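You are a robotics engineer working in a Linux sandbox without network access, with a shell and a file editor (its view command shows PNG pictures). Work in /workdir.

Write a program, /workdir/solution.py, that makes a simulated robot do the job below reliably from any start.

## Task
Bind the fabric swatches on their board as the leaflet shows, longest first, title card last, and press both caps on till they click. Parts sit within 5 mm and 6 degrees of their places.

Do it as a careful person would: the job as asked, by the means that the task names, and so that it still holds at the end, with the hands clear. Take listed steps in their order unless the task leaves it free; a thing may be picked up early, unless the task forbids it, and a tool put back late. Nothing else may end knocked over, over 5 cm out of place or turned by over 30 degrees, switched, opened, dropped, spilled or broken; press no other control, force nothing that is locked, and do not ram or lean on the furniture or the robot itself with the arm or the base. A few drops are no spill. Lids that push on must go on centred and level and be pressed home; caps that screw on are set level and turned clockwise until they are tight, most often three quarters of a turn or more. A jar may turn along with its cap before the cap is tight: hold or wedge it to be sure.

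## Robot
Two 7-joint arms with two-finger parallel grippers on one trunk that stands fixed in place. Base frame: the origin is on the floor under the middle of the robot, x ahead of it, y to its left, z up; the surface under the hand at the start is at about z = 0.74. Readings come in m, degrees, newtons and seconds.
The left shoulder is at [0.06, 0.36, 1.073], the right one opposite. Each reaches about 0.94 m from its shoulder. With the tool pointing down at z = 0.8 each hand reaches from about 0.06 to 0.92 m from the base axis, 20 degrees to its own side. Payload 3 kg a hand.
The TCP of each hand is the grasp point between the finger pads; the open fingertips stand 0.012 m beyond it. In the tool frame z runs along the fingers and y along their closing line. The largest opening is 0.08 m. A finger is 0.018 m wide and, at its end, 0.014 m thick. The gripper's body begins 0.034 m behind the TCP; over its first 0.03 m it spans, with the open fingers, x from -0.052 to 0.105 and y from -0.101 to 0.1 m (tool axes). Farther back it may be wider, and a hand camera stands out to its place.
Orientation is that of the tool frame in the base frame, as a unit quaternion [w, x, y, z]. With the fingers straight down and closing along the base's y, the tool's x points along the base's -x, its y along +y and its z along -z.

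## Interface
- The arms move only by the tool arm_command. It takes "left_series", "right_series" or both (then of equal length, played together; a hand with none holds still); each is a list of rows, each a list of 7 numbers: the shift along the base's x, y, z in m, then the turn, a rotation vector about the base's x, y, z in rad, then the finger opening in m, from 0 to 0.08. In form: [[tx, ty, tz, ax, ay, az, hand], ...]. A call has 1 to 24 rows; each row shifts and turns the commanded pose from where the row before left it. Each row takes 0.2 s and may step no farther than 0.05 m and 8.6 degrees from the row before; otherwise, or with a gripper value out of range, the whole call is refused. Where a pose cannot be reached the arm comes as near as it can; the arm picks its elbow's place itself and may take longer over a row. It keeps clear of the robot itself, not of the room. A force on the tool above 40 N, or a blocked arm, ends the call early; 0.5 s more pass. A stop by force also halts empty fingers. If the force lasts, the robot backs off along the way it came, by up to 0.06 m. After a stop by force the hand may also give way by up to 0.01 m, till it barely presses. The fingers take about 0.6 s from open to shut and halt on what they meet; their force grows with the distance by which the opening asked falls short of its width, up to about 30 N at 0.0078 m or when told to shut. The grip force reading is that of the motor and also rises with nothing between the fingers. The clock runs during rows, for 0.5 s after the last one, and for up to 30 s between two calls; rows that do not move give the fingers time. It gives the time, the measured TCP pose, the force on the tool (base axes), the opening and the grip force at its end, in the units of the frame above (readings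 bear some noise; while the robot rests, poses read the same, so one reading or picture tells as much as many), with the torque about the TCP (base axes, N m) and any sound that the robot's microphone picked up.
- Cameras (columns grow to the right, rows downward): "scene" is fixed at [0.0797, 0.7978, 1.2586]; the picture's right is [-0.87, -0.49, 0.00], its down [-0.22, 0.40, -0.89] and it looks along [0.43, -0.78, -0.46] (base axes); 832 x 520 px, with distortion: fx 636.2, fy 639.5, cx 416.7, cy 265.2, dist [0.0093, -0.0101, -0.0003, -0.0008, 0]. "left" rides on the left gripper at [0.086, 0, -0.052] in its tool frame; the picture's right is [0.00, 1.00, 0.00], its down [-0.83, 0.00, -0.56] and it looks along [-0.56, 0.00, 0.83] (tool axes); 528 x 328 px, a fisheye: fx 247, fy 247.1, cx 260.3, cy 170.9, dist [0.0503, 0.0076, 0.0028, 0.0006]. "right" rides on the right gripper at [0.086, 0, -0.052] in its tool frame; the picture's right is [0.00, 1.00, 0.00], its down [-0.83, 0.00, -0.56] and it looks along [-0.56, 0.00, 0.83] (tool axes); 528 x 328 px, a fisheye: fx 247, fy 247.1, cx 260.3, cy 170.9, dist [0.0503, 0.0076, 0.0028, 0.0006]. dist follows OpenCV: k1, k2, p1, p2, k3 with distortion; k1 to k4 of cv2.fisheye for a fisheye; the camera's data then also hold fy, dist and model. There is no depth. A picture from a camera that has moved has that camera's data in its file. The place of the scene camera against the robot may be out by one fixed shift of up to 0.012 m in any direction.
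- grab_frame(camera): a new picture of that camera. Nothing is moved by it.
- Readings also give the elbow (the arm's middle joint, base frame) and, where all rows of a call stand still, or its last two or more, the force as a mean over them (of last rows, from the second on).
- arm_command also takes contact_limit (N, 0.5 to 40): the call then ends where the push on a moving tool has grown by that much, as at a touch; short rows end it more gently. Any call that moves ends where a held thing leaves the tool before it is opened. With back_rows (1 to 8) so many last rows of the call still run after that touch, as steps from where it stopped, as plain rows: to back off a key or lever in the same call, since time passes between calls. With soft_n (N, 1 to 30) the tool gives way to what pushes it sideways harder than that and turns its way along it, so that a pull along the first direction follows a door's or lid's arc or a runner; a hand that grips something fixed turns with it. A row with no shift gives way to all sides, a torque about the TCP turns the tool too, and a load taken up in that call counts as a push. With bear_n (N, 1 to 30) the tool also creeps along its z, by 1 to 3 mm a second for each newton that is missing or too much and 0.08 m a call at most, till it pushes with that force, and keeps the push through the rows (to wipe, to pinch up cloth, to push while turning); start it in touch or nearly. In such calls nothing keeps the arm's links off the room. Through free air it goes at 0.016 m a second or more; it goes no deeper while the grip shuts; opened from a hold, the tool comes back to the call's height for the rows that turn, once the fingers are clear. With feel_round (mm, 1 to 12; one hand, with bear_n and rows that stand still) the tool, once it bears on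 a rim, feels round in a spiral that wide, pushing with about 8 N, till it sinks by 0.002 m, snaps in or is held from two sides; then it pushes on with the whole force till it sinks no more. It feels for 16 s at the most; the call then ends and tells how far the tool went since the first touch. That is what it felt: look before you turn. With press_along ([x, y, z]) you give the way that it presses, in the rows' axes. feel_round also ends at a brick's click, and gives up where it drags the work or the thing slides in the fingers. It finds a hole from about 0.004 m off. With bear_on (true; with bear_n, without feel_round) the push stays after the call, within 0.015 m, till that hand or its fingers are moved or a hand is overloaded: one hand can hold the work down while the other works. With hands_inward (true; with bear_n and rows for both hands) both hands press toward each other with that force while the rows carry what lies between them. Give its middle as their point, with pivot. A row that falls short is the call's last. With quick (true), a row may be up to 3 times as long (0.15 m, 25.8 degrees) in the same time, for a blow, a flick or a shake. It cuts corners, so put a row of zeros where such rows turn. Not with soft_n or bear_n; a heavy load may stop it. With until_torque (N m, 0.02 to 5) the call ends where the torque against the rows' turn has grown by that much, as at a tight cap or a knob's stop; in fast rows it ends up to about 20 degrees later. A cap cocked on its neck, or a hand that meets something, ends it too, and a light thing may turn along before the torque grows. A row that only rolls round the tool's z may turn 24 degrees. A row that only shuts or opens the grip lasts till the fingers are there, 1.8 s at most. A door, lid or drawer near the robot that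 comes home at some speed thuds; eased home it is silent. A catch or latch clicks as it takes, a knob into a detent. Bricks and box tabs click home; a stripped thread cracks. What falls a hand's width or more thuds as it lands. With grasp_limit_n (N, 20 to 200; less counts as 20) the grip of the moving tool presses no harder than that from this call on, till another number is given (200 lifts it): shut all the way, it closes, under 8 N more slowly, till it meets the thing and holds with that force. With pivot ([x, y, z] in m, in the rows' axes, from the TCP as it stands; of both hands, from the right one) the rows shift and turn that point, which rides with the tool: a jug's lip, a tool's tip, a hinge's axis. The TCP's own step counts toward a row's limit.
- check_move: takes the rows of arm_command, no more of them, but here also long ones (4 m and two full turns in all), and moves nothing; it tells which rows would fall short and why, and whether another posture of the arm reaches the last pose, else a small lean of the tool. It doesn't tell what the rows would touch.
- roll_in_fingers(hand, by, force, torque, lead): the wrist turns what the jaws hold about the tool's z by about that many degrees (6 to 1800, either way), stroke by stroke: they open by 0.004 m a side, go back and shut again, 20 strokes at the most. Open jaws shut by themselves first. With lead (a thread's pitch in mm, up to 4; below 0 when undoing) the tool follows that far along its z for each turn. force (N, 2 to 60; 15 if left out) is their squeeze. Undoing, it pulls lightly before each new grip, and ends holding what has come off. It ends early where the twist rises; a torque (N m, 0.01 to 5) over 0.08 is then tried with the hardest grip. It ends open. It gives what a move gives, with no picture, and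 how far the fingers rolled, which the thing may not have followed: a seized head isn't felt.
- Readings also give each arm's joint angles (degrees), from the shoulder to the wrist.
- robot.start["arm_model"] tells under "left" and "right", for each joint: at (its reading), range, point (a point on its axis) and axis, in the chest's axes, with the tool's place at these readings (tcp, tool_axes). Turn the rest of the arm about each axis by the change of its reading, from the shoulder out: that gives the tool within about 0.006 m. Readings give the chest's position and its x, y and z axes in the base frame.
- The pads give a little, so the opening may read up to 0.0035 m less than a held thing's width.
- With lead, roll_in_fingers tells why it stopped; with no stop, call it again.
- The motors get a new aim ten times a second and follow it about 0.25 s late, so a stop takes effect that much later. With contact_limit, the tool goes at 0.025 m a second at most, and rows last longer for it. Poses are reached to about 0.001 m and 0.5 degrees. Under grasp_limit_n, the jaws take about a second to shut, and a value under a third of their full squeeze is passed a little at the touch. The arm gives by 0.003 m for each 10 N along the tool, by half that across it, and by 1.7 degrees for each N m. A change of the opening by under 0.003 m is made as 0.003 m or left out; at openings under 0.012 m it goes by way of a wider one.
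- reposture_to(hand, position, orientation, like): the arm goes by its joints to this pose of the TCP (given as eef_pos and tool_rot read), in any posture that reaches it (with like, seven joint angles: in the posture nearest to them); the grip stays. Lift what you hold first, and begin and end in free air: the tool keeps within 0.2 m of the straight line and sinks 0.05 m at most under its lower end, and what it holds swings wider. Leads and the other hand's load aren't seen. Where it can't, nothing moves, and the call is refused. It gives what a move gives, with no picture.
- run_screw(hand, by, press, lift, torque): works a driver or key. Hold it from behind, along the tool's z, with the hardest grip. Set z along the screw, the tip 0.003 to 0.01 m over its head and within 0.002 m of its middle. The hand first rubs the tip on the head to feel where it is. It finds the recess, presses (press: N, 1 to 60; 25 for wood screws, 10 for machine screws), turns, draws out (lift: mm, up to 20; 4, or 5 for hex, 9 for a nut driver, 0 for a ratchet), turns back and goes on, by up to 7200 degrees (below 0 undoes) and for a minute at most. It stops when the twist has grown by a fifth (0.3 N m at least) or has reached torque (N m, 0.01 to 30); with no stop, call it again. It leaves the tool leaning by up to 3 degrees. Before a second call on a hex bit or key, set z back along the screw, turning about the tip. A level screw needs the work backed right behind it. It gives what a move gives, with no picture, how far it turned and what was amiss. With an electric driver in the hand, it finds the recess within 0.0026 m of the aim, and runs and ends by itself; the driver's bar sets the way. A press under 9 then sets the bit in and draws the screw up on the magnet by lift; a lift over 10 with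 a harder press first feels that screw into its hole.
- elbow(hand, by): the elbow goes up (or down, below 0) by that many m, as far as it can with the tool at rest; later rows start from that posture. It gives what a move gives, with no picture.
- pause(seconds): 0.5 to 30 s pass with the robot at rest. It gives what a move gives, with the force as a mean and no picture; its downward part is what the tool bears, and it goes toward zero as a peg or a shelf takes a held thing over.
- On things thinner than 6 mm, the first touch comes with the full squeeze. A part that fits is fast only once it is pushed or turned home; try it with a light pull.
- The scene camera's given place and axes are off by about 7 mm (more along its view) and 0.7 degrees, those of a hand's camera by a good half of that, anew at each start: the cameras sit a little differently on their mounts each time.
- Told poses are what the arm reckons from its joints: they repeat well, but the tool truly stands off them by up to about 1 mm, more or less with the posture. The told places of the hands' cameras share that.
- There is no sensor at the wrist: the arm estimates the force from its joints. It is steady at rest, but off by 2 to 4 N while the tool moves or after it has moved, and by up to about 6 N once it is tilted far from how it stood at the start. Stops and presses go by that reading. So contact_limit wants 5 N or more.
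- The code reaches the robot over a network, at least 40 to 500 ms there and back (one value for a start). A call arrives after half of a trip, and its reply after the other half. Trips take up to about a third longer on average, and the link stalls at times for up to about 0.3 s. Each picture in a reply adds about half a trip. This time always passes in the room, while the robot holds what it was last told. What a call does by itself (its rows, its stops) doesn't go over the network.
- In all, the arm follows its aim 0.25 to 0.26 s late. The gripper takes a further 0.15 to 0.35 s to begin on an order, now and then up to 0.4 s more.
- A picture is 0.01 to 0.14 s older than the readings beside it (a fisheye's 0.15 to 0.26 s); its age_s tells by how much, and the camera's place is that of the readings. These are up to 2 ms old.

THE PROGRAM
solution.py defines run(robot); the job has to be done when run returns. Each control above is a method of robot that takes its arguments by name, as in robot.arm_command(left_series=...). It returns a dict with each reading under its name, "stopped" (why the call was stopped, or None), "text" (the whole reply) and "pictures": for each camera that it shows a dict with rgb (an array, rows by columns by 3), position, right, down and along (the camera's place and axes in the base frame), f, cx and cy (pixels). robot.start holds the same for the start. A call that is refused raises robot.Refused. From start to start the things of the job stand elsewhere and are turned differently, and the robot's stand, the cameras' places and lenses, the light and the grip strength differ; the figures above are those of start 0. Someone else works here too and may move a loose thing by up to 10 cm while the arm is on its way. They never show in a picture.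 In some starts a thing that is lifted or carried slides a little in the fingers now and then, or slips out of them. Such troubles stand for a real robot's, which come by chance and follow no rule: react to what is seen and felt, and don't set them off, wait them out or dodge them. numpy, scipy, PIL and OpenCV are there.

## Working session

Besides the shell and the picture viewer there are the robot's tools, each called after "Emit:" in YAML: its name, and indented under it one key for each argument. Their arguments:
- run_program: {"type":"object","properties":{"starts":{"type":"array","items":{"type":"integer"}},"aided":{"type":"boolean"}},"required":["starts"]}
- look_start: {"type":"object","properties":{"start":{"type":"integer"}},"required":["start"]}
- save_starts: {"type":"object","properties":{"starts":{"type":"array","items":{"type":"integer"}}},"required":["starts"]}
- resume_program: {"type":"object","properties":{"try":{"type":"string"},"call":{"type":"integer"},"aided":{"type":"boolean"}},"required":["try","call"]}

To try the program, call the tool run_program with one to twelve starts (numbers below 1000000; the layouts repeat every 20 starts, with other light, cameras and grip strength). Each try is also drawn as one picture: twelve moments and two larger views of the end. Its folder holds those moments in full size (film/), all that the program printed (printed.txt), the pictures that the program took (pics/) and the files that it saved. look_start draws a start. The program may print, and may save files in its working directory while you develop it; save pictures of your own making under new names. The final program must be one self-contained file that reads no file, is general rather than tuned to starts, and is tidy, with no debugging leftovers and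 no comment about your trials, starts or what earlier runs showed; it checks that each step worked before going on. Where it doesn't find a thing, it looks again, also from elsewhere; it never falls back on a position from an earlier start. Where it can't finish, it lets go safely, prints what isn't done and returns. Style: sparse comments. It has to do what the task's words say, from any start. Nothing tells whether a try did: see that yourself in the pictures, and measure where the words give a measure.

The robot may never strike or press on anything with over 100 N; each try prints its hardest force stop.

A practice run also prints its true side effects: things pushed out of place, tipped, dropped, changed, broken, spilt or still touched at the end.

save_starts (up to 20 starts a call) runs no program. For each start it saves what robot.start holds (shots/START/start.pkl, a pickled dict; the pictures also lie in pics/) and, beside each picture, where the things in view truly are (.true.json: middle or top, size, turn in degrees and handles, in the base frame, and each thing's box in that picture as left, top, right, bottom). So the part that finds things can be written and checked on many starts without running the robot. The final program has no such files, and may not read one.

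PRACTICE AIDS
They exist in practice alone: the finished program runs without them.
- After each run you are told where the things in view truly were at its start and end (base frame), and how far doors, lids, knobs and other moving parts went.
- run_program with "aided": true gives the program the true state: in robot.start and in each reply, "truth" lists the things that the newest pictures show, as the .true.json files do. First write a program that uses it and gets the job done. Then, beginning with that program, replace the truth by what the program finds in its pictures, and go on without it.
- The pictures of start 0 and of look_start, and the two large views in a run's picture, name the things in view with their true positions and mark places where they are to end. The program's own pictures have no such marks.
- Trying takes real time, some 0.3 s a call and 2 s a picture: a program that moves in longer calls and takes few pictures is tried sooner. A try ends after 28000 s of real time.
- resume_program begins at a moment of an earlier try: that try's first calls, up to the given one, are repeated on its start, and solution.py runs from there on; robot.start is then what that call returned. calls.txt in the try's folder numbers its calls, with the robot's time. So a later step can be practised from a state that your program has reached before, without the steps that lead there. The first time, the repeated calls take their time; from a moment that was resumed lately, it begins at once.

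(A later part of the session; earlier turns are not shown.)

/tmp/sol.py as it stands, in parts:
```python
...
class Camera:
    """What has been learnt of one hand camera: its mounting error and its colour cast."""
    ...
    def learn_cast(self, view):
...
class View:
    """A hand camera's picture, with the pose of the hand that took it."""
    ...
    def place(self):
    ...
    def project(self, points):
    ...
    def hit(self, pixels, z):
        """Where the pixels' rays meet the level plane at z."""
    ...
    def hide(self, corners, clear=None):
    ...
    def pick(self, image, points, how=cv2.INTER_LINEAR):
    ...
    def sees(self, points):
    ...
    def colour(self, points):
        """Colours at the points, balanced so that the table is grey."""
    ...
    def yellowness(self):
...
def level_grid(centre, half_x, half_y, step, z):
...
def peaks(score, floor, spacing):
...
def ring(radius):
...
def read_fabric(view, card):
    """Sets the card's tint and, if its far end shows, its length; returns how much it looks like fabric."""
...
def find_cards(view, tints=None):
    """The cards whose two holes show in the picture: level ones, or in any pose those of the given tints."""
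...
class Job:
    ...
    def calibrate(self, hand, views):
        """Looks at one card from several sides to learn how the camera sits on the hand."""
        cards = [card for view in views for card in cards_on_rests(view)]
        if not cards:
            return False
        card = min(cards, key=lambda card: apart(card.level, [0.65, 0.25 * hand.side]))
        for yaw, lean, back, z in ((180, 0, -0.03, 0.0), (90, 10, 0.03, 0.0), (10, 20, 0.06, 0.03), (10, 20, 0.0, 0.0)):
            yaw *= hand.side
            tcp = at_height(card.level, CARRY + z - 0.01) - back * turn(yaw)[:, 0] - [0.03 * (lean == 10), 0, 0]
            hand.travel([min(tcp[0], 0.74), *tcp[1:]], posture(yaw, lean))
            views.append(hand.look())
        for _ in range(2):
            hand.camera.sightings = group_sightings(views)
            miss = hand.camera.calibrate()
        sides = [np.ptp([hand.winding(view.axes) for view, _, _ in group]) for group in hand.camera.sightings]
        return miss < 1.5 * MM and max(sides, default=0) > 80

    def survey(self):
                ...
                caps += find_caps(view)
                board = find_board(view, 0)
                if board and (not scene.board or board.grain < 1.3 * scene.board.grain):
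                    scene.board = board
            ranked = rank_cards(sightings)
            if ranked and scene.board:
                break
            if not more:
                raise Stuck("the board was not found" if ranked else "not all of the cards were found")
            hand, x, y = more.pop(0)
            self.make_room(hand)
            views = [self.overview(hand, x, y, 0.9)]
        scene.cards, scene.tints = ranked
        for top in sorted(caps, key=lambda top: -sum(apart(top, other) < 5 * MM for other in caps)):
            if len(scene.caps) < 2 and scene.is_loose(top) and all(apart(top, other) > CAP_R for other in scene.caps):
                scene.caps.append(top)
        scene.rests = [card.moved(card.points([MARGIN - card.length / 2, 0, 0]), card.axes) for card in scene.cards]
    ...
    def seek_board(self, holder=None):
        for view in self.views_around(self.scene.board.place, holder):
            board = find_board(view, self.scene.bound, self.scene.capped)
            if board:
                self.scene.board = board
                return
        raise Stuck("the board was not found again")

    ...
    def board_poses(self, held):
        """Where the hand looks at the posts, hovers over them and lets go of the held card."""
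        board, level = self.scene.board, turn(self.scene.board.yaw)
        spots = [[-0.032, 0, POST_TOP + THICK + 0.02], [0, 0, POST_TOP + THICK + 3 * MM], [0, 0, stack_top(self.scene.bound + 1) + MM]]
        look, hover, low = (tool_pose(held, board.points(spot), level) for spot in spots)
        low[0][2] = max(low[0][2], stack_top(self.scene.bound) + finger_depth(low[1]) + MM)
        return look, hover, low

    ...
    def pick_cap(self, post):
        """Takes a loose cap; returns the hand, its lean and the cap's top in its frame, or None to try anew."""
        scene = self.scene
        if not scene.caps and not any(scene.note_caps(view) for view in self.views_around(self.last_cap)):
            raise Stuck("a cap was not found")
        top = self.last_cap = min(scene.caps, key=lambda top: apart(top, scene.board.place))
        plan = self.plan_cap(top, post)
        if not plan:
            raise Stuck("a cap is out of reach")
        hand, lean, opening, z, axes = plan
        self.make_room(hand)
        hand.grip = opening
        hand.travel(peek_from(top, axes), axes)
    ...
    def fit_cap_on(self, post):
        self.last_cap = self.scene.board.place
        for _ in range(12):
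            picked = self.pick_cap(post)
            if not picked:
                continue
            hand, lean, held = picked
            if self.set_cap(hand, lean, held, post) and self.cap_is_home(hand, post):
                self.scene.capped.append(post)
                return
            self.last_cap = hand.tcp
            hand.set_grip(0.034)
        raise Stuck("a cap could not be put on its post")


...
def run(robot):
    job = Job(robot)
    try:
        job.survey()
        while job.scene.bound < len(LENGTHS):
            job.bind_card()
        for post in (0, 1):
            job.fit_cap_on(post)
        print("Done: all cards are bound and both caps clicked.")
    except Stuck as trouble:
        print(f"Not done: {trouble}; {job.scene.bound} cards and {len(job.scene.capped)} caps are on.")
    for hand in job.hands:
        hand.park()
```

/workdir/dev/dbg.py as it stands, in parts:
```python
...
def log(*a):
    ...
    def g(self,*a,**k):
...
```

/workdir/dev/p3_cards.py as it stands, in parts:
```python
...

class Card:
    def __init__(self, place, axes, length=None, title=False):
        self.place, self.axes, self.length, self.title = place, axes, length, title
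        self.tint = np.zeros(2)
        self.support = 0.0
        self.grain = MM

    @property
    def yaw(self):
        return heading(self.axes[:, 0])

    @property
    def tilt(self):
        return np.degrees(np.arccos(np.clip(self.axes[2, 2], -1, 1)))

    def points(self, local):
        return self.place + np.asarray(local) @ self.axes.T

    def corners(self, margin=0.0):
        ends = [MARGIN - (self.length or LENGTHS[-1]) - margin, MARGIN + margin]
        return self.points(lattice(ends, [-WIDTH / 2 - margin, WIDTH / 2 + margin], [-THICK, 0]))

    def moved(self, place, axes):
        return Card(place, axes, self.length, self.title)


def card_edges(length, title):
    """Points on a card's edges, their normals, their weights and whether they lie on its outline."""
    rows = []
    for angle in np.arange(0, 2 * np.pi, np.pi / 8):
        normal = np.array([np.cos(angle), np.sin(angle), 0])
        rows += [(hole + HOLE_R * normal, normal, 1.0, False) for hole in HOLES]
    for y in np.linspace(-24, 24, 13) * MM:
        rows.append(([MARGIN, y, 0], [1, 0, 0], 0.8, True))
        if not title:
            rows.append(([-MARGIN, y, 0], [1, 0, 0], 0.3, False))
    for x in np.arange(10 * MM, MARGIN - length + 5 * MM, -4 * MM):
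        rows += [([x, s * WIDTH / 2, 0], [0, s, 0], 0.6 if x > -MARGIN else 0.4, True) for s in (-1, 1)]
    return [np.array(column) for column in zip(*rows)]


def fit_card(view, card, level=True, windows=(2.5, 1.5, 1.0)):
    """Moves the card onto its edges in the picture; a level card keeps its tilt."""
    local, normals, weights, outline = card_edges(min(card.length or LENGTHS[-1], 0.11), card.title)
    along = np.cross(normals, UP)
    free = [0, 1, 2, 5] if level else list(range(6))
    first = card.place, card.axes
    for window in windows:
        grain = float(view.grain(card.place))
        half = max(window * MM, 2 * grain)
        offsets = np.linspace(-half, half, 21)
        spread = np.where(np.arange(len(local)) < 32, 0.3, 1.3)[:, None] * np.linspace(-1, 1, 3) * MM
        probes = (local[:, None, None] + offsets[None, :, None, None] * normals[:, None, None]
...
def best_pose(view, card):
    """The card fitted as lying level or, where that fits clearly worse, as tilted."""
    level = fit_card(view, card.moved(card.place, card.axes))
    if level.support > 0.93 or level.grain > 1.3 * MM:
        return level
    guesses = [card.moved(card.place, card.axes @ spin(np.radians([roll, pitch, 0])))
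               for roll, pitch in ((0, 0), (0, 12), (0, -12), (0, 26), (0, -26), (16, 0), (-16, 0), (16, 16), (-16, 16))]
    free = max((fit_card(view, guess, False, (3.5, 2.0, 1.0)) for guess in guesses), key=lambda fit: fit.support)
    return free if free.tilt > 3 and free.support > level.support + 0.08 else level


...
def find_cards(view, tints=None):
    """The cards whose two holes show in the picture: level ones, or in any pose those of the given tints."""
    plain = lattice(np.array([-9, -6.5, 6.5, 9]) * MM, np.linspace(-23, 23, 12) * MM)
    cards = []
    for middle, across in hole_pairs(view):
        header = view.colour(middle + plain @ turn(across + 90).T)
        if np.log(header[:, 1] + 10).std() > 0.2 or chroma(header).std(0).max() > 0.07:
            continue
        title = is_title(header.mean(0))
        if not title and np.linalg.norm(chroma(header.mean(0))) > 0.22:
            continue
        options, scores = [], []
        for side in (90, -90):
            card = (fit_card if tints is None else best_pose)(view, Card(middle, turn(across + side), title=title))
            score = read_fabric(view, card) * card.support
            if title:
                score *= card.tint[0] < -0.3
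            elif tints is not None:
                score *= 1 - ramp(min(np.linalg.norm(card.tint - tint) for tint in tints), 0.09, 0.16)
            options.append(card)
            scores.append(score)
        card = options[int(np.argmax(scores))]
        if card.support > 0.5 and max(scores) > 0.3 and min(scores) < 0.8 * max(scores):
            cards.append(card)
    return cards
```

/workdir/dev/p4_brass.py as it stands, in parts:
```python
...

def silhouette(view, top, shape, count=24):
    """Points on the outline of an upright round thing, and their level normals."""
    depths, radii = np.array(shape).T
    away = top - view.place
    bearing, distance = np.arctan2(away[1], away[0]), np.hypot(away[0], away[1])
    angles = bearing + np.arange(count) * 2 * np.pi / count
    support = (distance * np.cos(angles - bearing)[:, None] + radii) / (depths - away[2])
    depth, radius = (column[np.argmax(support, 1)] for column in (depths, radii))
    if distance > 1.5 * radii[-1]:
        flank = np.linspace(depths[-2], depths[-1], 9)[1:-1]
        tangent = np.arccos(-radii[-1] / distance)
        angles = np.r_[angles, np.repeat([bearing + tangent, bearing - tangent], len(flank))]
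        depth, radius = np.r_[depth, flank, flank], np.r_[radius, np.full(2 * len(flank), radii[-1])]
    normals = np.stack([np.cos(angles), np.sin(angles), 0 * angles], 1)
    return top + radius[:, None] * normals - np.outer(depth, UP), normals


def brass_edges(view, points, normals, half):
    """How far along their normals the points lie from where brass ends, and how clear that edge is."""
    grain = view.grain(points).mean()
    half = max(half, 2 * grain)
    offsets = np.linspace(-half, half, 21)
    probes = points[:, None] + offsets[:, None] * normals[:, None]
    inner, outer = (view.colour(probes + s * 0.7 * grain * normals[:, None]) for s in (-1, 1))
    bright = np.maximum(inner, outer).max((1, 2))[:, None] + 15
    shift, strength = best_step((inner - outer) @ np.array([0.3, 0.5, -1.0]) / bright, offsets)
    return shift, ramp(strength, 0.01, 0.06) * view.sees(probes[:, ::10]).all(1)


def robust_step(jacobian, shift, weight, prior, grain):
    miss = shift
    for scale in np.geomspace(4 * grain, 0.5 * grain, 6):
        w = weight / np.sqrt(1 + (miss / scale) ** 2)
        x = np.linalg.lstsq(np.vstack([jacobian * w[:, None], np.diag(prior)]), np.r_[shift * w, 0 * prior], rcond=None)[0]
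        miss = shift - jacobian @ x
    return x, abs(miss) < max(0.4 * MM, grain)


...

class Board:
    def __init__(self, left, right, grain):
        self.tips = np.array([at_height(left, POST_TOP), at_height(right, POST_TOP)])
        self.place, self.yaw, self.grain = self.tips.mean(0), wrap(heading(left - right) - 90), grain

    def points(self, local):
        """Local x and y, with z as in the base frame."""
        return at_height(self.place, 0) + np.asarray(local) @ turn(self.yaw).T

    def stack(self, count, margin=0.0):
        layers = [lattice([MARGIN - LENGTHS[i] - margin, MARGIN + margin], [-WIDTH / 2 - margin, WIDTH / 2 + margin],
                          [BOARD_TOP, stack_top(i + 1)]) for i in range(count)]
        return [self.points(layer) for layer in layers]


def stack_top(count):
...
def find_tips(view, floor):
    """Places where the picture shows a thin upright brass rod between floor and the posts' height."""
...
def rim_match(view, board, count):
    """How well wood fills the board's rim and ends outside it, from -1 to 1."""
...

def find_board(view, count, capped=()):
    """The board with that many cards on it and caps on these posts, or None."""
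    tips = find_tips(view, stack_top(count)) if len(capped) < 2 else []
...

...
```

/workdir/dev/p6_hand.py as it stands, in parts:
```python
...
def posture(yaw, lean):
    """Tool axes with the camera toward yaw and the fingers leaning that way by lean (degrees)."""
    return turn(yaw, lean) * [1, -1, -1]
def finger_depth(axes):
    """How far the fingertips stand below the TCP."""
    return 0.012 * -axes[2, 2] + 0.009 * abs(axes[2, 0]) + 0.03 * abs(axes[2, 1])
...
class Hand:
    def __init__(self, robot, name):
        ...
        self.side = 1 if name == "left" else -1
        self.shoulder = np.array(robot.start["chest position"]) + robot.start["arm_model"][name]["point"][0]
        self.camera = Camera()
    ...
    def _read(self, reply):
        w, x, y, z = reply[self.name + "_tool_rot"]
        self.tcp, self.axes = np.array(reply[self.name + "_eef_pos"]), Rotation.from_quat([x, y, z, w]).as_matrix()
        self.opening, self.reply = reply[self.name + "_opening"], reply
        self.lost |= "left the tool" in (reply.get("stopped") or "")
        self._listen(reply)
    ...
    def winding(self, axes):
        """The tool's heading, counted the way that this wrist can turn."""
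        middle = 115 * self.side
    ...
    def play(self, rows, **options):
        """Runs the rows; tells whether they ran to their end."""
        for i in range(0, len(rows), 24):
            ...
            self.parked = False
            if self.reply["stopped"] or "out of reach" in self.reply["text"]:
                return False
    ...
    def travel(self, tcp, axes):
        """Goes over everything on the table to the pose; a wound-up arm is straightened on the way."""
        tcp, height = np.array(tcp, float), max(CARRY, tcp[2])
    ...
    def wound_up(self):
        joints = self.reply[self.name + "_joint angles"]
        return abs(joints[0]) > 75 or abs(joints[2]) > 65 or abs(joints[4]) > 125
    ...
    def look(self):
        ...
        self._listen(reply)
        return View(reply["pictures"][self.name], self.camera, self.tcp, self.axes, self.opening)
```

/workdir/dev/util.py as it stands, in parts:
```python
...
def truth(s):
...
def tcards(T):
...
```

```bash
cd /workdir/dev; cat > p1_head.py <<'E'
"""Binds the fabric swatches on their board, longest first, title card last, and presses both caps on."""
import copy

import cv2
import numpy as np
from scipy.optimize import linear_sum_assignment
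from scipy.spatial import cKDTree
from scipy.spatial.transform import Rotation

MM = 0.001
UP = np.array([0.0, 0.0, 1.0])
TABLE = 0.74
CARRY = TABLE + 0.1
LEAFLET_SLOPE = 0.5

LENGTHS = np.array([168, 153, 138, 123, 108, 93, 78, 63]) * MM
TITLE = len(LENGTHS) - 1
WIDTH, THICK, HOLE_R, HOLE_GAP, MARGIN = 56 * MM, 5 * MM, 3.25 * MM, 32 * MM, 13 * MM
HOLES = np.array([[0, HOLE_GAP / 2, 0], [0, -HOLE_GAP / 2, 0]])
ON_REST, SPINE_TOP = TABLE + 16 * MM, TABLE + 5 * MM

BOARD_L, BOARD_W, BOARD_END = 195 * MM, 72 * MM, 30 * MM
BOARD_TOP, POST_TOP, POST_R = TABLE + 12 * MM, TABLE + 62 * MM, 2.25 * MM
WOOD = np.array([0.27, -0.45])

# A cap's profile as (height over its middle, radius), and the height of its middle when it is home.
CAP_R, CAP_H = 8.2 * MM, 16 * MM
CAP_PROFILE = np.array([(8.4, 2), (7.4, 5.5), (5.4, 8.15), (-7, 8.15), (-7.8, 7.3)]) * MM
CAP_HOME = TABLE + 60 * MM


def turn(yaw, pitch=0.0):
    """Frame whose x heads toward yaw and rises by pitch (degrees)."""
    (c, cp), (s, sp) = np.cos(np.radians([yaw, pitch])), np.sin(np.radians([yaw, pitch]))
    return np.array([[c * cp, -s, -c * sp], [s * cp, c, -s * sp], [sp, 0, cp]])


def heading(axis):
    return np.degrees(np.arctan2(axis[1], axis[0]))


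def elevation(axis):
    return np.degrees(np.arctan2(axis[2], np.hypot(axis[0], axis[1])))


def wrap(angle):
    return (angle + 180) % 360 - 180


def spin(vector):
    return Rotation.from_rotvec(vector).as_matrix()


def at_height(p, z):
    return np.array([p[0], p[1], z])


def apart(a, b):
    return float(np.hypot(a[0] - b[0], a[1] - b[1]))


def lattice(xs, ys, zs=(0.0,)):
    return np.stack(np.meshgrid(xs, ys, zs, indexing="ij"), -1).reshape(-1, 3)


def patch(x0, x1, half_width, z, step=4 * MM):
    xs = np.linspace(x0, x1, int((x1 - x0) / step) + 2)
    return lattice(xs, np.linspace(-half_width, half_width, int(2 * half_width / step) + 2), [z])


def circle(count):
    angles = np.arange(count) * 2 * np.pi / count
    return np.stack([np.cos(angles), np.sin(angles), np.zeros(count)], 1)


def ramp(x, low, high):
    return np.clip((x - low) / (high - low), 0, 1)


class Thing:
    """A loose part with a pose, in the base frame or, while it is held, in the tool's."""

    def __init__(self, place, axes):
        self.place, self.axes, self.support = place, axes, 0.0

    @property
    def yaw(self):
        return heading(self.axes[:, 0])

    @property
    def tilt(self):
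        return 90 - elevation(self.axes[:, 2])

    def points(self, local):
        return self.place + np.asarray(local) @ self.axes.T

    def moved(self, place, axes=None):
        twin = copy.copy(self)
        twin.place, twin.axes = place, self.axes if axes is None else axes
        return twin

    def held_by(self, tcp, axes):
        return self.moved((self.place - tcp) @ axes, axes.T @ self.axes)

    def carried_by(self, tcp, axes):
        return self.moved(tcp + axes @ self.place, axes @ self.axes)

    def tool_pose(self, place, axes):
        """Pose of the hand that brings this held thing to the given pose."""
        tool = axes @ self.axes.T
        return place - tool @ self.place, tool

    def gaps(self, points):
        """Level distances of the points from it; below 0 over and under it."""
        ways = circle(16) @ turn(self.yaw).T
        return (points @ ways.T - (self.corners() @ ways.T).max(0)).max(1)


E
python - <<'E'
import re
s=open('p3_cards.py').read()
a=s.index('class Card:'); b=s.index('def card_edges')
s=s[:a]+'''class Card(Thing):
    """Its frame lies on its top face midway between the holes, with x toward the punched end."""

    width = WIDTH

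    def __init__(self, place, axes, length=None, title=False):
        super().__init__(place, axes)
        self.length, self.title, self.tint, self.grain = length, title, np.zeros(2), MM

    def corners(self, margin=0.0):
        ends = [MARGIN - self.length - margin, MARGIN + margin]
        return self.points(lattice(ends, [-WIDTH / 2 - margin, WIDTH / 2 + margin], [-THICK, 0]))

    def skin(self):
        return self.points(patch(MARGIN - self.length, MARGIN, WIDTH / 2, 0))


'''+s[b:]
s=s.replace('''def fit_card(view, card, level=True, windows=(2.5, 1.5, 1.0)):
    """Moves the card onto its edges in the picture; a level card keeps its tilt."""
''','''def fit_card(view, card, level=True, windows=(2.5, 1.5, 1.0)):
    """The card moved onto its edges in the picture; a level card keeps its tilt."""
    card = copy.copy(card)
''')
s=s.replace("level = fit_card(view, card.moved(card.place, card.axes))","level = fit_card(view, card)")
s=s.replace("np.log(header[:, 1] + 10).std() > 0.2 or","np.log(header[:, 1] + 10).std() > 0.3 or")
open('p3_cards.py','w').write(s)

s=open('p4_brass.py').read()
a=s.index('def silhouette'); b=s.index('def brass_edges')
s=s[:a]+'''def post_outline(view, tip, floor):
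    """Points on the outline of a post that shows down to floor, and their level normals."""
    depths, radii = np.array([0, 3 * MM, POST_TOP - floor]), np.array([1.3 * MM, POST_R, POST_R])
    away = tip - view.place
    bearing, distance = np.arctan2(away[1], away[0]), np.hypot(away[0], away[1])
    angles = bearing + np.arange(24) * np.pi / 12
    support = (distance * np.cos(angles - bearing)[:, None] + radii) / (depths - away[2])
    depth, radius = (column[np.argmax(support, 1)] for column in (depths, radii))
    if distance > 1.5 * POST_R:
        flank = np.linspace(depths[1], depths[2], 9)[1:-1]
        tangent = np.arccos(-POST_R / distance)
        angles = np.r_[angles, np.repeat([bearing + tangent, bearing - tangent], len(flank))]
        depth, radius = np.r_[depth, flank, flank], np.r_[radius, np.full(2 * len(flank), POST_R)]
    normals = np.stack([np.cos(angles), np.sin(angles), 0 * angles], 1)
    return tip + radius[:, None] * normals - np.outer(depth, UP), normals


'''+s[b:]
a=s.index('def robust_step'); b=s.index('class Board')
s=s[:a]+'''def robust_step(normals, shift, weight, prior, grain):
    """The move that brings an outline onto its edges, and the misses that remain; its size may give a little."""
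    jacobian, miss = np.column_stack([normals, np.ones(len(normals))]), shift
    for scale in np.geomspace(4 * grain, 0.5 * grain, 6):
        w = weight / np.sqrt(1 + (miss / scale) ** 2)
        x = np.linalg.lstsq(np.vstack([jacobian * w[:, None], np.diag([*prior, 1])]), np.r_[shift * w, 0, 0, 0, 0], rcond=None)[0]
        miss = shift - jacobian @ x
    return x[:3], miss


def fit_post(view, tip, floor):
    """A post's tip moved onto its outline, and how many points of the outline agree."""
    tip, grain = at_height(tip, POST_TOP), float(view.grain(tip))
    for half in (1.8, 1.2, 1.0):
        points, normals = post_outline(view, tip, floor)
        shift, weight = brass_edges(view, points, normals, half * MM)
        behind = view.hit(view.project(points), floor)
        weight *= np.where(np.linalg.norm((behind - tip)[:, :2], axis=1) > HOLE_R + 0.6 * MM, 1, 0.25)
        move, miss = robust_step(normals, shift, weight, (0.05, 0.05, 1), grain)
        tip = tip + move
    return tip, float(np.sum(weight[abs(miss) < max(0.4 * MM, grain)]))


'''+s[b:]
s=s.replace('''class Board:
''','''class Board:
    """Its frame lies midway between the posts, with x toward the end that they stand at."""

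''')
a=s.index('def find_board')
s=s[:a]+'''def shows_cap(view, posts):
    """Whether a cap shows on a post at each of the places."""
    probes = posts[:, None] * [1, 1, 0] + (CAP_HOME + 5 * MM) * UP + 5 * MM * circle(8)
    return np.median(view.pick(view.yellowness(), probes), 1) > 0.65


def find_board(view, count, capped=False):
    """The board with that many cards on it and perhaps a cap on its left post, or None."""
    tips = find_tips(view, stack_top(count))
    best, most = None, 0.0
    for right, first in tips:
        grain, around = float(view.grain(right)), right + HOLE_GAP * circle(180)
        for left, second in [(left, first) for left in around[shows_cap(view, around)]] if capped else tips:
            if abs(apart(left, right) - HOLE_GAP) < MM + 2 * grain:
                board = Board(left, right, grain)
                match = rim_match(view, board, count)
                if match > 0.3 and match * min(first, second) > most:
                    best, most = board, match * min(first, second)
    return best


class Cap(Thing):
    """Its frame lies at its middle, with z toward the dome."""

    width = 2 * CAP_R
    shape = np.vstack([radius * circle(36) + height * UP for height, radius in CAP_PROFILE])

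    def corners(self):
        return self.points(self.shape)

    def skin(self):
        return self.points(np.vstack([self.shape[::3], CAP_R * circle(12)]) * 1.1)


def frame_along(axis):
    return turn(heading(axis), elevation(axis) - 90)


def cap_outline(view, cap):
    """Evenly spaced points on the cap's outline, in the plane through its middle that faces the camera, and their normals."""
    reach, frame = np.linalg.norm(cap.place - view.place), frame_along(cap.place - view.place)
    q = (cap.corners() - view.place) @ frame
    hull = cv2.convexHull((q[:, :2] / q[:, 2:] * reach).astype(np.float32))[:, 0]
    hull = np.vstack([hull, hull[:1]])
    way = np.r_[0, np.cumsum(np.linalg.norm(np.diff(hull, axis=0), axis=1))]
    flat = np.stack([np.interp(np.linspace(0, way[-1], 40, endpoint=False), way, column) for column in hull.T], 1)
    along = np.roll(flat, -1, 0) - np.roll(flat, 1, 0)
    normals = along[:, ::-1] * [1, -1] / np.linalg.norm(along, axis=1, keepdims=True)
    return cap.place + flat @ frame[:, :2].T, normals @ frame[:, :2].T


def fit_cap(views, cap):
    """The cap moved onto its outline; with one picture it keeps its height."""
    grain = np.mean([np.linalg.norm(view.place - cap.place) / view.focal[0] for view in views])
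    for half in (3.0, 1.8, 1.2):
        outlines = [cap_outline(view, cap) for view in views]
        shift, weight = np.hstack([brass_edges(view, *outline, half * MM) for view, outline in zip(views, outlines)])
        normals = np.vstack([normals for _, normals in outlines])
        move, miss = robust_step(normals, shift, weight, (0.05, 0.05, 0.05 if len(views) > 1 else 50), grain)
        cap = cap.moved(cap.place + move)
    shown = sum(view.sees(points).sum() for view, (points, _) in zip(views, outlines))
    cap.support = float(np.sum(weight * np.exp(-0.5 * (miss / max(0.3 * MM, 0.6 * grain)) ** 2)) / max(shown, 25 * len(views)))
    return cap


def bore_darkness(view, cap):
    """How much darker the middle of the cap's upper end is than all around it."""
    probes = cap.place + CAP_H / 2 * UP + np.array([MM, 5 * MM])[:, None, None] * circle(12)
    inner, outer = np.log(view.colour(probes)[..., 0] + 10)
    return float(np.percentile(outer, 20) - np.median(inner))


def best_cap(views, place, headings=36):
    """The cap near the place as it fits the pictures best: upright, on its head or on its side."""
    standing = fit_cap(views, Cap(place, turn(0)))
    lying = max((fit_cap(views, Cap(standing.place, frame_along(axis))) for axis in circle(headings)), key=lambda cap: cap.support)
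    if lying.support > standing.support + 0.03:
        return lying
    if np.mean([bore_darkness(view, standing) for view in views]) > 0.1:
        standing.axes = frame_along(-UP)
    return standing


def brass_blobs(view):
    """Pixels at the middles of the brass things of about a cap's size."""
    step, height = MM, view.place[2] - TABLE
    grid = level_grid(view.place, min(0.3, 2 * height), min(0.32, 2 * height), step, TABLE + CAP_H)
    yellow = view.pick(view.yellowness(), grid)
    usable = cv2.erode((view.sees(grid) & (view.grain(grid) < 2.1 * MM)).astype(np.uint8), ring(6))
    around = ring(17).astype(np.float32)
    core = cv2.blur(np.minimum(yellow, 1.1), (11, 11))
    score = cv2.GaussianBlur(core - cv2.filter2D(yellow, -1, around / around.sum()), (0, 0), 2) * usable * (core > 0.78)
    return [view.project(grid[at]) for at in peaks(score, 0.33, 15)[:8]]


'''
open('p4_brass.py','w').write(s)
E
cat > p5_hand.py <<'E'
# ---------------------------------------------------------------- moving

LENS = np.array([0.086, 0, -0.052])
# Boxes round the hand's body, its camera and the wrist (tool frame).
BODY = np.array([[[-0.023, -0.103, -0.06], [0.023, 0.103, -0.035]],
                 [[-0.053, -0.02, -0.12], [0.033, 0.02, -0.049]],
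                 [[-0.033, -0.103, -0.12], [0.033, 0.103, -0.06]],
                 [[0.072, -0.018, -0.09], [0.113, 0.018, -0.049]],
                 [[-0.06, -0.06, -0.25], [0.06, 0.06, -0.12]]])
BODY_CORNERS = np.vstack([lattice(*box.T) for box in BODY])


def posture(yaw, lean):
    """Tool axes with the camera toward yaw and the fingers leaning that way by lean (degrees)."""
    return turn(yaw, lean) * [1, -1, -1]


def lean_of(axes):
    return elevation(axes[:, 0])


def sight_angles(pose, points):
    """How far back from the tool's z the camera sees the points: its picture begins at -4 degrees, the fingers at 48."""
    local = (points - pose[0]) @ pose[1] - LENS
    return np.degrees(np.arctan2(-local[:, 0], local[:, 2]))


def finger_depth(axes):
    """How far the fingertips stand below the TCP."""
    return 0.012 * -axes[2, 2] + 0.009 * abs(axes[2, 0])


def landing(pose, openings, points):
    """How far above the pose the hand, coming down, meets the table or a point, with its fingers anywhere in openings."""
    inner, outer = np.array(openings) / 2
    finger = np.array([[[-0.009, inner, -0.012], [0.009, outer + 0.014, 0.012]],
                       [[-0.011, inner + 0.003, -0.024], [0.011, outer + 0.021, -0.012]],
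                       [[-0.012, inner + 0.006, -0.036], [0.012, outer + 0.028, -0.024]]])
    boxes = np.vstack([finger, finger * [1, -1, 1], BODY[:4]])
    up = np.where(abs(pose[1][2]) < 1e-6, 1e-6, pose[1][2])
    points = points[np.hypot(*(points - pose[0])[:, :2].T) < 0.14]
    times = (((points - pose[0]) @ pose[1]).T[None, None] - boxes[..., None]) / up[:, None]
    enter, leave = times.min(1).max(1), times.max(1).min(1)
    return float(np.max(leave[enter < leave], initial=TABLE - pose[0][2] - (boxes * up).min(1).sum(1).min()))


def strain(slack):
    return 2 * ramp(-slack, -0.035, 0) if slack > 2 * MM else np.inf


class Hand:
    def __init__(self, robot, name):
        self.robot, self.name = robot, name
        self.side = 1 if name == "left" else -1
        self.shoulder = np.array(robot.start["chest position"]) + robot.start["arm_model"][name]["point"][0]
        self.camera = Camera()
        self.grip, self.held = 0.08, None
        self.leaflet, self.parked, self.heard = np.inf, False, ""
        self._read(robot.start)

    def _read(self, reply):
        w, x, y, z = reply[self.name + "_tool_rot"]
        self.tcp, self.axes = np.array(reply[self.name + "_eef_pos"]), Rotation.from_quat([x, y, z, w]).as_matrix()
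        self.opening, self.stopped, self.reply = reply[self.name + "_opening"], reply.get("stopped"), reply
        if self.held and ("left the tool" in (self.stopped or "") or abs(self.opening - self.held.width) > 5 * MM):
            self.held = None
        self._listen(reply)

    def _listen(self, reply):
        self.heard += "".join(line for line in reply["text"].splitlines() if line.startswith("heard"))

    @property
    def pose(self):
        return self.tcp, self.axes

    @property
    def load(self):
        """The held thing in the base frame."""
        return self.held.carried_by(*self.pose)

    @property
    def wound_up(self):
        joints = self.reply[self.name + "_joint angles"]
        return abs(joints[0]) > 75 or abs(joints[2]) > 65 or abs(joints[4]) > 125

    def winding(self, axes):
        """The tool's heading, counted the way that this wrist can turn."""
        middle = 115 * self.side
        return middle + wrap(heading(axes[:, 1]) + 90 - middle)

    def slack(self, *poses):
        """Roughly how far the poses lie inside the arm's reach and the wrist's roll, and in front of the leaflet."""
        spare = []
        for tcp, axes in poses:
            flange = tcp - 0.207 * axes[:, 2] - self.shoulder
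            outward = flange - axes[:, 2] * (flange @ axes[:, 2])
            stretch = np.linalg.norm(flange - 0.088 * outward / np.linalg.norm(outward))
            roll = self.side * (self.winding(axes) - heading(flange))
            body = tcp + BODY_CORNERS @ axes.T
            gap = self.leaflet + np.min(LEAFLET_SLOPE * (body[:, 2] - TABLE) - body[:, 0])
            spare += [0.719 - stretch, (roll + 32) * 3 * MM, (295 - roll) * 3 * MM, 3 * gap + 6 * MM]
        return min(spare)

    def drawn_in(self, tcp, axes):
        """The pose, or the nearest one toward the shoulder that has some slack."""
        inward = turn(heading(self.shoulder - tcp))[:, 0]
        poses = [(tcp + pull * inward, axes) for pull in np.arange(0, 0.2, 0.01)]
        return max(poses, key=lambda pose: min(self.slack(pose), 0.01))

    def lookout(self, point, axes, height, slant=0.0):
        """The pose at that height from which the camera looks back at the point, by slant from straight down if it can."""
        angle = np.radians(np.clip(lean_of(axes) + slant, 16, 36))
        ray, lens = axes @ [-np.sin(angle), 0, np.cos(angle)], axes @ LENS
        return point - lens - ray * (point[2] - height - lens[2]) / ray[2], axes

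    def between(self, start, goal, shares):
        (p, a), (q, b) = start, goal
        first, last = self.winding(a), self.winding(b)
        rest = Rotation.from_matrix(turn(-last) @ b @ a.T @ turn(first)).as_rotvec()
        return [(p + t * (q - p), turn(first + t * (last - first)) @ spin(t * rest) @ turn(-first) @ a) for t in shares]

    def rows(self, start, goal, step=0.035):
        (_, a), (_, b) = self.between(start, goal, (0, 0.1))
        angle = 10 * np.degrees(Rotation.from_matrix(b @ a.T).magnitude())
        count = int(np.ceil(max(np.linalg.norm(goal[0] - start[0]) / step, angle / 7.0, 1)))
        poses = self.between(start, goal, np.linspace(0, 1, count + 1))
        return [[*(q - p), *Rotation.from_matrix(b @ a.T).as_rotvec(), self.grip] for (p, a), (q, b) in zip(poses, poses[1:])]

    def still(self, count):
        return [[0.0] * 6 + [self.grip]] * count

    def play(self, rows, **options):
        """Runs the rows; tells whether they ran to their end."""
        for i in range(0, len(rows), 24):
            series = {self.name + "_series": np.array(rows[i:i + 24], float).tolist()}
            self._read(self.robot.arm_command(**series, **options))
            self.parked = False
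            if self.stopped or "out of reach" in self.reply["text"]:
                return False
        return True

    def move(self, tcp, axes=None, step=0.035, **options):
        goal = np.array(tcp, float), self.axes if axes is None else axes
        done = self.play(self.rows(self.pose, goal, step) + self.still(1), **options)
        return done and np.linalg.norm(self.tcp - goal[0]) < 4 * MM

    def rise(self, z=CARRY):
        return self.tcp[2] > z or self.move(at_height(self.tcp, z))

    def lower(self, tcp, axes):
        """Goes down to the pose, slowly at the end, or till something is touched; tells whether it got there."""
        near = tcp + 4 * MM * UP, axes
        self.play(self.rows(self.pose, near) + self.rows(near, (tcp, axes), MM) + self.still(1), contact_limit=9)
        there = np.linalg.norm(self.tcp - tcp) < 2.5 * MM
        if self.stopped and there:
            self.move(self.tcp + 0.7 * MM * UP)
        return there

    def _via(self, start, goal):
        """A pose halfway, drawn toward the shoulder as far as the turn on the way needs."""
        (tcp, axes), = self.between(start, goal, [0.5])
        inward, enough, shares = turn(heading(self.shoulder - tcp))[:, 0], min(self.slack(start, goal), 0.012), [0.3, 0.6, 0.99]
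        return max(((tcp + pull * inward, axes) for pull in np.arange(0, 0.15, 0.02)),
                   key=lambda via: min(enough, self.slack(*self.between(start, via, shares), *self.between(goal, via, shares))))

    def _hop(self, tcp, axes, height):
        start, over, rows = self.pose, (at_height(tcp, height), axes), []
        if self.tcp[2] < height - 3 * MM:
            start = at_height(self.tcp, height), self.axes
            rows += self.rows(self.pose, start) + self.still(1)
        via = self._via(start, over)
        rows += self.rows(start, via) + self.rows(via, over) + self.still(1)
        if tcp[2] < height:
            rows += self.rows(over, (tcp, axes)) + self.still(1)
        return self.play(rows) and np.linalg.norm(self.tcp - tcp) < 4 * MM

    def travel(self, tcp, axes):
        """Goes over everything on the table to the pose; a wound-up arm is straightened on the way."""
        tcp, height = np.array(tcp, float), max(CARRY, tcp[2])
        if self._hop(tcp, axes, height):
            return True
        if self.stopped:
            return False
        self.park(straighten=True)
        return self._hop(tcp, axes, height)

    def park(self, straighten=False):
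        if self.parked and not straighten:
            return
        tcp, axes = np.array([0.58, 0.44 * self.side, 0.92]), posture(35 * self.side, 5)
        if not self._hop(tcp, axes, tcp[2]) or straighten or self.wound_up:
            x, y, z, w = Rotation.from_matrix(axes).as_quat()
            try:
                self._read(self.robot.reposture_to(hand=self.name, position=tcp.tolist(), orientation=[w, x, y, z],
                                                   like=[-9, 8, 0, 135, 0, 35, -150]))
            except self.robot.Refused:
                return
        self.parked = True

    def settle(self, tcp, axes):
        """Corrects the pose until the held thing stands where it should."""
        lever = self.held.place
        for gain in (1.0, 0.8, 0.6, 0.6, 0.5, 0.6, 0.5, 0.5):
            twist = Rotation.from_matrix(axes @ self.axes.T).as_rotvec()
            miss = tcp + axes @ lever - self.tcp - self.axes @ lever
            if np.hypot(*miss[:2]) < 0.3 * MM and abs(miss[2]) < 1.2 * MM and np.linalg.norm(twist) < 0.012:
                return True
            twist = twist * (np.linalg.norm(twist) > 0.006)
            by = (miss - np.cross(twist, self.axes @ lever)) * gain
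            if not self.play(self.rows(self.pose, (self.tcp + by, spin(twist * gain) @ self.axes))):
                return False
        return np.linalg.norm(miss) < 2 * MM

    def set_grip(self, opening, **options):
        self.grip, self.held = opening, None
        self.play(self.still(4), **options)

    def grasp(self, thing, force):
        """Shuts the fingers; tells whether they hold something of the thing's width, and opens them again if not."""
        opening = self.grip
        self.set_grip(0.0, grasp_limit_n=force)
        if abs(self.opening - thing.width) < 3.5 * MM:
            self.held = thing.held_by(*self.pose)
        else:
            self.set_grip(opening)
        return self.held is not None

    def look(self):
        reply = self.robot.grab_frame(camera=self.name)
        self._listen(reply)
        return View(reply["pictures"][self.name], self.camera, self.tcp, self.axes, self.opening)


E
git --version >/dev/null 2>&1; rm p6_hand.py p7_job.py; ls
```

```text
base.py
dbg.py
geo.py
mk.sh
mont.py
p1_head.py
p2_view.py
p3_cards.py
p4_brass.py
p5_hand.py
rep.py
util.py
x1.py
x2.py
x3.py
x4.py
x5.py
x6.py
```

```bash
cd /workdir/dev; cat > p6_scene.py <<'E'
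# ---------------------------------------------------------------- the scene

class Scene:
    """Where the things were last seen, and how far the work has got."""

    def __init__(self):
        self.cards, self.tints, self.rests, self.caps = [], [], [], []
        self.board, self.bound, self.capped = None, 0, 0
        self.leaflet = np.inf

    @property
    def card(self):
        """The card whose turn it is."""
        return self.cards[self.bound]

    def lay_out(self, cards, tints):
        """Notes the cards, the rests under them and, right behind the farthest thing, the foot of the leaflet."""
        self.cards, self.tints = cards, tints
        comb = np.vstack([patch(-0.055, 0.055, 0.014, -THICK), patch(-0.009, 0.009, 0.044, SPINE_TOP - ON_REST)])
        self.rests = [card.points(comb + [MARGIN - card.length / 2, 0, 0]) for card in cards]
        self.leaflet = 12 * MM + max(points[:, 0].max() for points in [self.surfaces(), self.card.corners()])

    def surfaces(self, skip=1):
        """Points on the flat things, leaving out so many of the loose cards that come next."""
        board = self.board
        parts = self.rests + [card.skin() for card in self.cards[self.bound + skip:]]
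        parts += [board.points(patch(MARGIN - LENGTHS[i], MARGIN, WIDTH / 2, stack_top(i + 1))) for i in range(self.bound)]
        return np.vstack(parts + [board.points(patch(BOARD_END - BOARD_L, BOARD_END, BOARD_W / 2, BOARD_TOP))])

    def obstacles(self, but=None, posts=(0, 1)):
        """Points on the tops of all things but the card whose turn it is."""
        caps = [cap for cap in self.caps if cap is not but]
        caps += [Cap(at_height(tip, CAP_HOME), turn(0)) for tip in self.board.tips[:self.capped]]
        tips = [self.board.tips[post] + (POST_R + MM) * circle(8) for post in posts]
        return np.vstack([self.surfaces(), *tips] + [cap.skin() for cap in caps])

    def which(self, card):
        """Index of a card that was seen again."""
        return TITLE if card.title else int(np.argmin([np.linalg.norm(card.tint - tint) for tint in self.tints[:TITLE]]))

    def note_board(self, view):
        """Updates the board if it shows; tells whether it stands where it was expected."""
        old, new = self.board, find_board(view, self.bound, self.capped)
        self.board = new or old
        return new and apart(new.place, old.place) < 0.012 and abs(wrap(new.yaw - old.yaw)) < 8

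    def note_cards(self, view):
        """Updates the loose cards that show in the picture; tells whether the next one is among them."""
        seen = {}
        for card in sorted(find_cards(view, self.tints[self.bound:]), key=lambda card: card.support):
            seen[self.which(card)] = card
        if self.bound not in seen:
            card = fit_card(view, self.card, level=self.card.tilt < 1)
            if card.support > 0.7 and self.looks_like_next(view, card):
                seen[self.bound] = card
        for index, card in seen.items():
            if index >= self.bound:
                card.length = LENGTHS[index]
                self.cards[index] = self.come_to_rest(view, card, index == self.bound)
        return self.bound in seen

    def looks_like_next(self, view, card):
        card = copy.copy(card)
        return read_fabric(view, card) > 0.2 and np.argmin([np.linalg.norm(card.tint - t) for t in self.tints]) == self.bound

    def come_to_rest(self, view, card, on_top):
        """A level card is moved along the line of sight to the height of what it seems to lie on."""
        under = self.surfaces() if on_top else np.empty((0, 3))
        levels = ON_REST, TABLE + THICK, np.max(under[card.gaps(under) < -3 * MM, 2], initial=TABLE) + THICK
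        z = min(levels, key=lambda z: abs(z - card.place[2]))
        if card.tilt < 1 and abs(card.place[2] - z) < 5.5 * min(card.grain + 0.1 * MM, MM):
            return card.moved(view.hit(view.project(card.place), z))
        return card

    def shows_card_home(self, view):
        """Whether the next card lies on the posts; the board is updated if it does."""
        board = find_board(view, self.bound + 1) or self.board
        home = at_height(board.place, stack_top(self.bound + 1))
        card = fit_card(view, self.card.moved(home, turn(board.yaw)))
        if card.support > 0.6 and np.linalg.norm(card.place - home) < 3 * MM and self.looks_like_next(view, card):
            self.board = board
            return True
        return False

    def note_caps(self, view):
        """Adds the loose caps that show in the picture, and forgets those that should show and don't."""
        tops, seen = cKDTree(self.surfaces(0)), []
        for pixel in brass_blobs(view):
            ray = np.array([view.hit(pixel, z) for z in np.arange(CAP_HOME, TABLE + CAP_H / 2 - MM, -2 * MM)])
            resting = np.r_[tops.query(ray - CAP_H / 2 * UP)[0][:-1] < 3 * MM, True]
            cap = best_cap([view], ray[np.argmax(resting)], 6)
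            taken = [*self.board.tips[:self.capped], *(other.place for other in seen)]
            if cap.support > 0.45 and cap.place[0] < self.leaflet + 0.05 and all(apart(cap.place, p) > 1.4 * CAP_R for p in taken):
                seen.append(cap)
        self.caps = seen + [cap for cap in self.caps if all(apart(cap.place, new.place) > 1.6 * CAP_R for new in seen)
                            and not (view.sees(cap.place + 3 * CAP_R * circle(8)).all() and view.grain(cap.place) < MM)]


def cards_on_rests(view):
    return [card.moved(view.hit(view.project(card.place), ON_REST)) for card in find_cards(view)]


def group_sightings(views):
    groups = []
    for view in views:
        for card in find_cards(view):
            pixels = view.project(card.points(HOLES))
            place = view.hit(pixels, ON_REST).mean(0)
            near = [group for first, group in groups if apart(first, place) < 0.025]
            if not near:
                groups.append((place, []))
            (near[0] if near else groups[-1][1]).append((view, pixels, 0.25 * card.grain))
    return [group for _, group in groups]


def rank_cards(sightings):
    """The cards in binding order with their tints, or None if some are missing."""
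    groups = []
    for card in sorted(sightings, key=lambda card: card.grain):
        near = [g for g in groups if apart(g[0].place, card.place) < 0.02 and np.linalg.norm(g[0].tint - card.tint) < 0.25]
        if not near:
            groups.append([])
        (near[0] if near else groups[-1]).append(card)
    cost = np.ones((len(LENGTHS), len(groups)))
    for j, group in enumerate(groups):
        lengths = [card.length for card in group if card.length]
        if group[0].title:
            cost[TITLE, j] = 0.01 * group[0].grain
        elif lengths:
            cost[:TITLE, j] = abs(LENGTHS[:TITLE] - np.median(lengths))
    rows, cols = linear_sum_assignment(cost ** 2)
    if len(rows) < len(LENGTHS) or cost[rows, cols].max() > 9 * MM:
        return None
    cards = [Card(groups[j][0].place, groups[j][0].axes, LENGTHS[i], i == TITLE) for i, j in zip(rows, cols)]
    tints = [np.median([card.tint for card in groups[j]], 0) for j in cols]
    if min(np.linalg.norm(a - b) for i, a in enumerate(tints[:TITLE]) for b in tints[:i]) < 0.05:
        return None
    return cards, tints


E
cat > p7_job.py <<'E'
# ---------------------------------------------------------------- the job

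TRIES = 16
GAP = 1.1 * MM
BITE = 3.4 * MM
DETOUR = 12.0
OPEN_TABLE = np.array([[0.40, -0.40], [0.72, 0.46]])


class Stuck(Exception):
    pass


class Job:
    def __init__(self, robot):
        self.hands = [Hand(robot, "left"), Hand(robot, "right")]
        self.scene = Scene()
        self.setbacks, self.chance = 0, np.random.default_rng(0)

    def make_room(self, hand):
        for other in self.hands:
            if other is not hand:
                other.park()
        if hand.wound_up:
            hand.park(straighten=True)

    def cheapest(self, options, judge):
        """Cost and outcome of the best option; after setbacks the costs are blurred, so that other ways get their turn."""
        blur, best = 0.6 * np.clip(self.setbacks - 1, 0, 4), (np.inf, None)
        for cost, option in sorted(((cost + blur * self.chance.random(), rest) for cost, *rest in options), key=lambda o: o[0]):
            if cost >= best[0]:
                break
            extra, outcome = judge(*option)
            if cost + extra < best[0]:
                best = cost + extra, outcome
        return best

    # ------------------------------------------------------------ looking

    def overview(self, hand, x, y, z=0.93):
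        hand.travel([x, y, z], posture(180, 0))
        return hand.look()

    def calibrate(self, hand, views, attempt):
        """Looks at one card from several sides to learn how the camera sits on the hand."""
        cards = [card for view in views for card in cards_on_rests(view)]
        if not cards:
            return False
        card = min(cards, key=lambda card: apart(card.place, [0.65, (0.25, 0.1, 0.4)[attempt] * hand.side]))
        for yaw, lean, back, z in ((180, 0, -0.03, 0.0), (90, 10, 0.03, 0.0), (10, 20, 0.06, 0.03), (10, 20, 0.0, 0.0)):
            yaw *= hand.side
            tcp = at_height(card.place, CARRY + z - 0.01) - back * turn(yaw)[:, 0] - [0.03 * (lean == 10), 0, 0]
            hand.travel([min(tcp[0], 0.74), *tcp[1:]], posture(yaw, lean))
            views.append(hand.look())
        for _ in range(2):
            hand.camera.sightings = group_sightings(views)
            miss = hand.camera.calibrate()
        sides = [np.ptp([hand.winding(view.axes) for view, _, _ in group]) for group in hand.camera.sightings]
        return miss < 1.5 * MM and max(sides, default=0) > 80

    def survey(self):
        scene, views, sightings = self.scene, [], []
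        for hand in self.hands:
            if views:
                self.make_room(hand)
            for attempt in range(3):
                own = [self.overview(hand, x, y * hand.side) for x, y in ((0.46, 0.1), (0.46, 0.34), (0.64, 0.32), (0.63, 0.08))]
                for view in own:
                    hand.camera.learn_cast(view)
                if self.calibrate(hand, own, attempt):
                    break
            views += own
        more = [(hand, x, y * hand.side) for hand in self.hands[::-1]
                for x, y in ((0.42, 0.03), (0.54, 0.18), (0.5, 0.44), (0.7, 0.42), (0.72, 0.2), (0.56, 0.0))]
        fresh = list(views)
        while True:
            for view in fresh:
                sightings += cards_on_rests(view)
                board = find_board(view, 0)
                if board and (not scene.board or board.grain < 1.3 * scene.board.grain):
                    scene.board = board
            ranked = rank_cards(sightings)
            if ranked and scene.board:
                break
            if not more:
                raise Stuck("the board was not found" if ranked else "not all of the cards were found")
            hand, x, y = more.pop(0)
            self.make_room(hand)
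            fresh = [self.overview(hand, x, y, 0.9)]
            views += fresh
        scene.lay_out(*ranked)
        for view in views:
            scene.note_caps(view)
        scene.leaflet = max([scene.leaflet] + [cap.place[0] + CAP_R + 12 * MM for cap in scene.caps])
        for hand in self.hands:
            hand.leaflet = scene.leaflet

    def look_at(self, point, height=CARRY - 5 * MM, slant=0.0, hand=None):
        """A picture from above the point, by the nearer hand or by the given one, which then keeps its posture."""
        if hand:
            axes = hand.axes
        else:
            hand = self.hands[int(point[1] < 0)]
            axes = posture(heading(point - hand.shoulder) + 10 * hand.side, 20)
        self.make_room(hand)
        hand.travel(*hand.drawn_in(*hand.lookout(point, axes, height, slant)))
        return hand.look()

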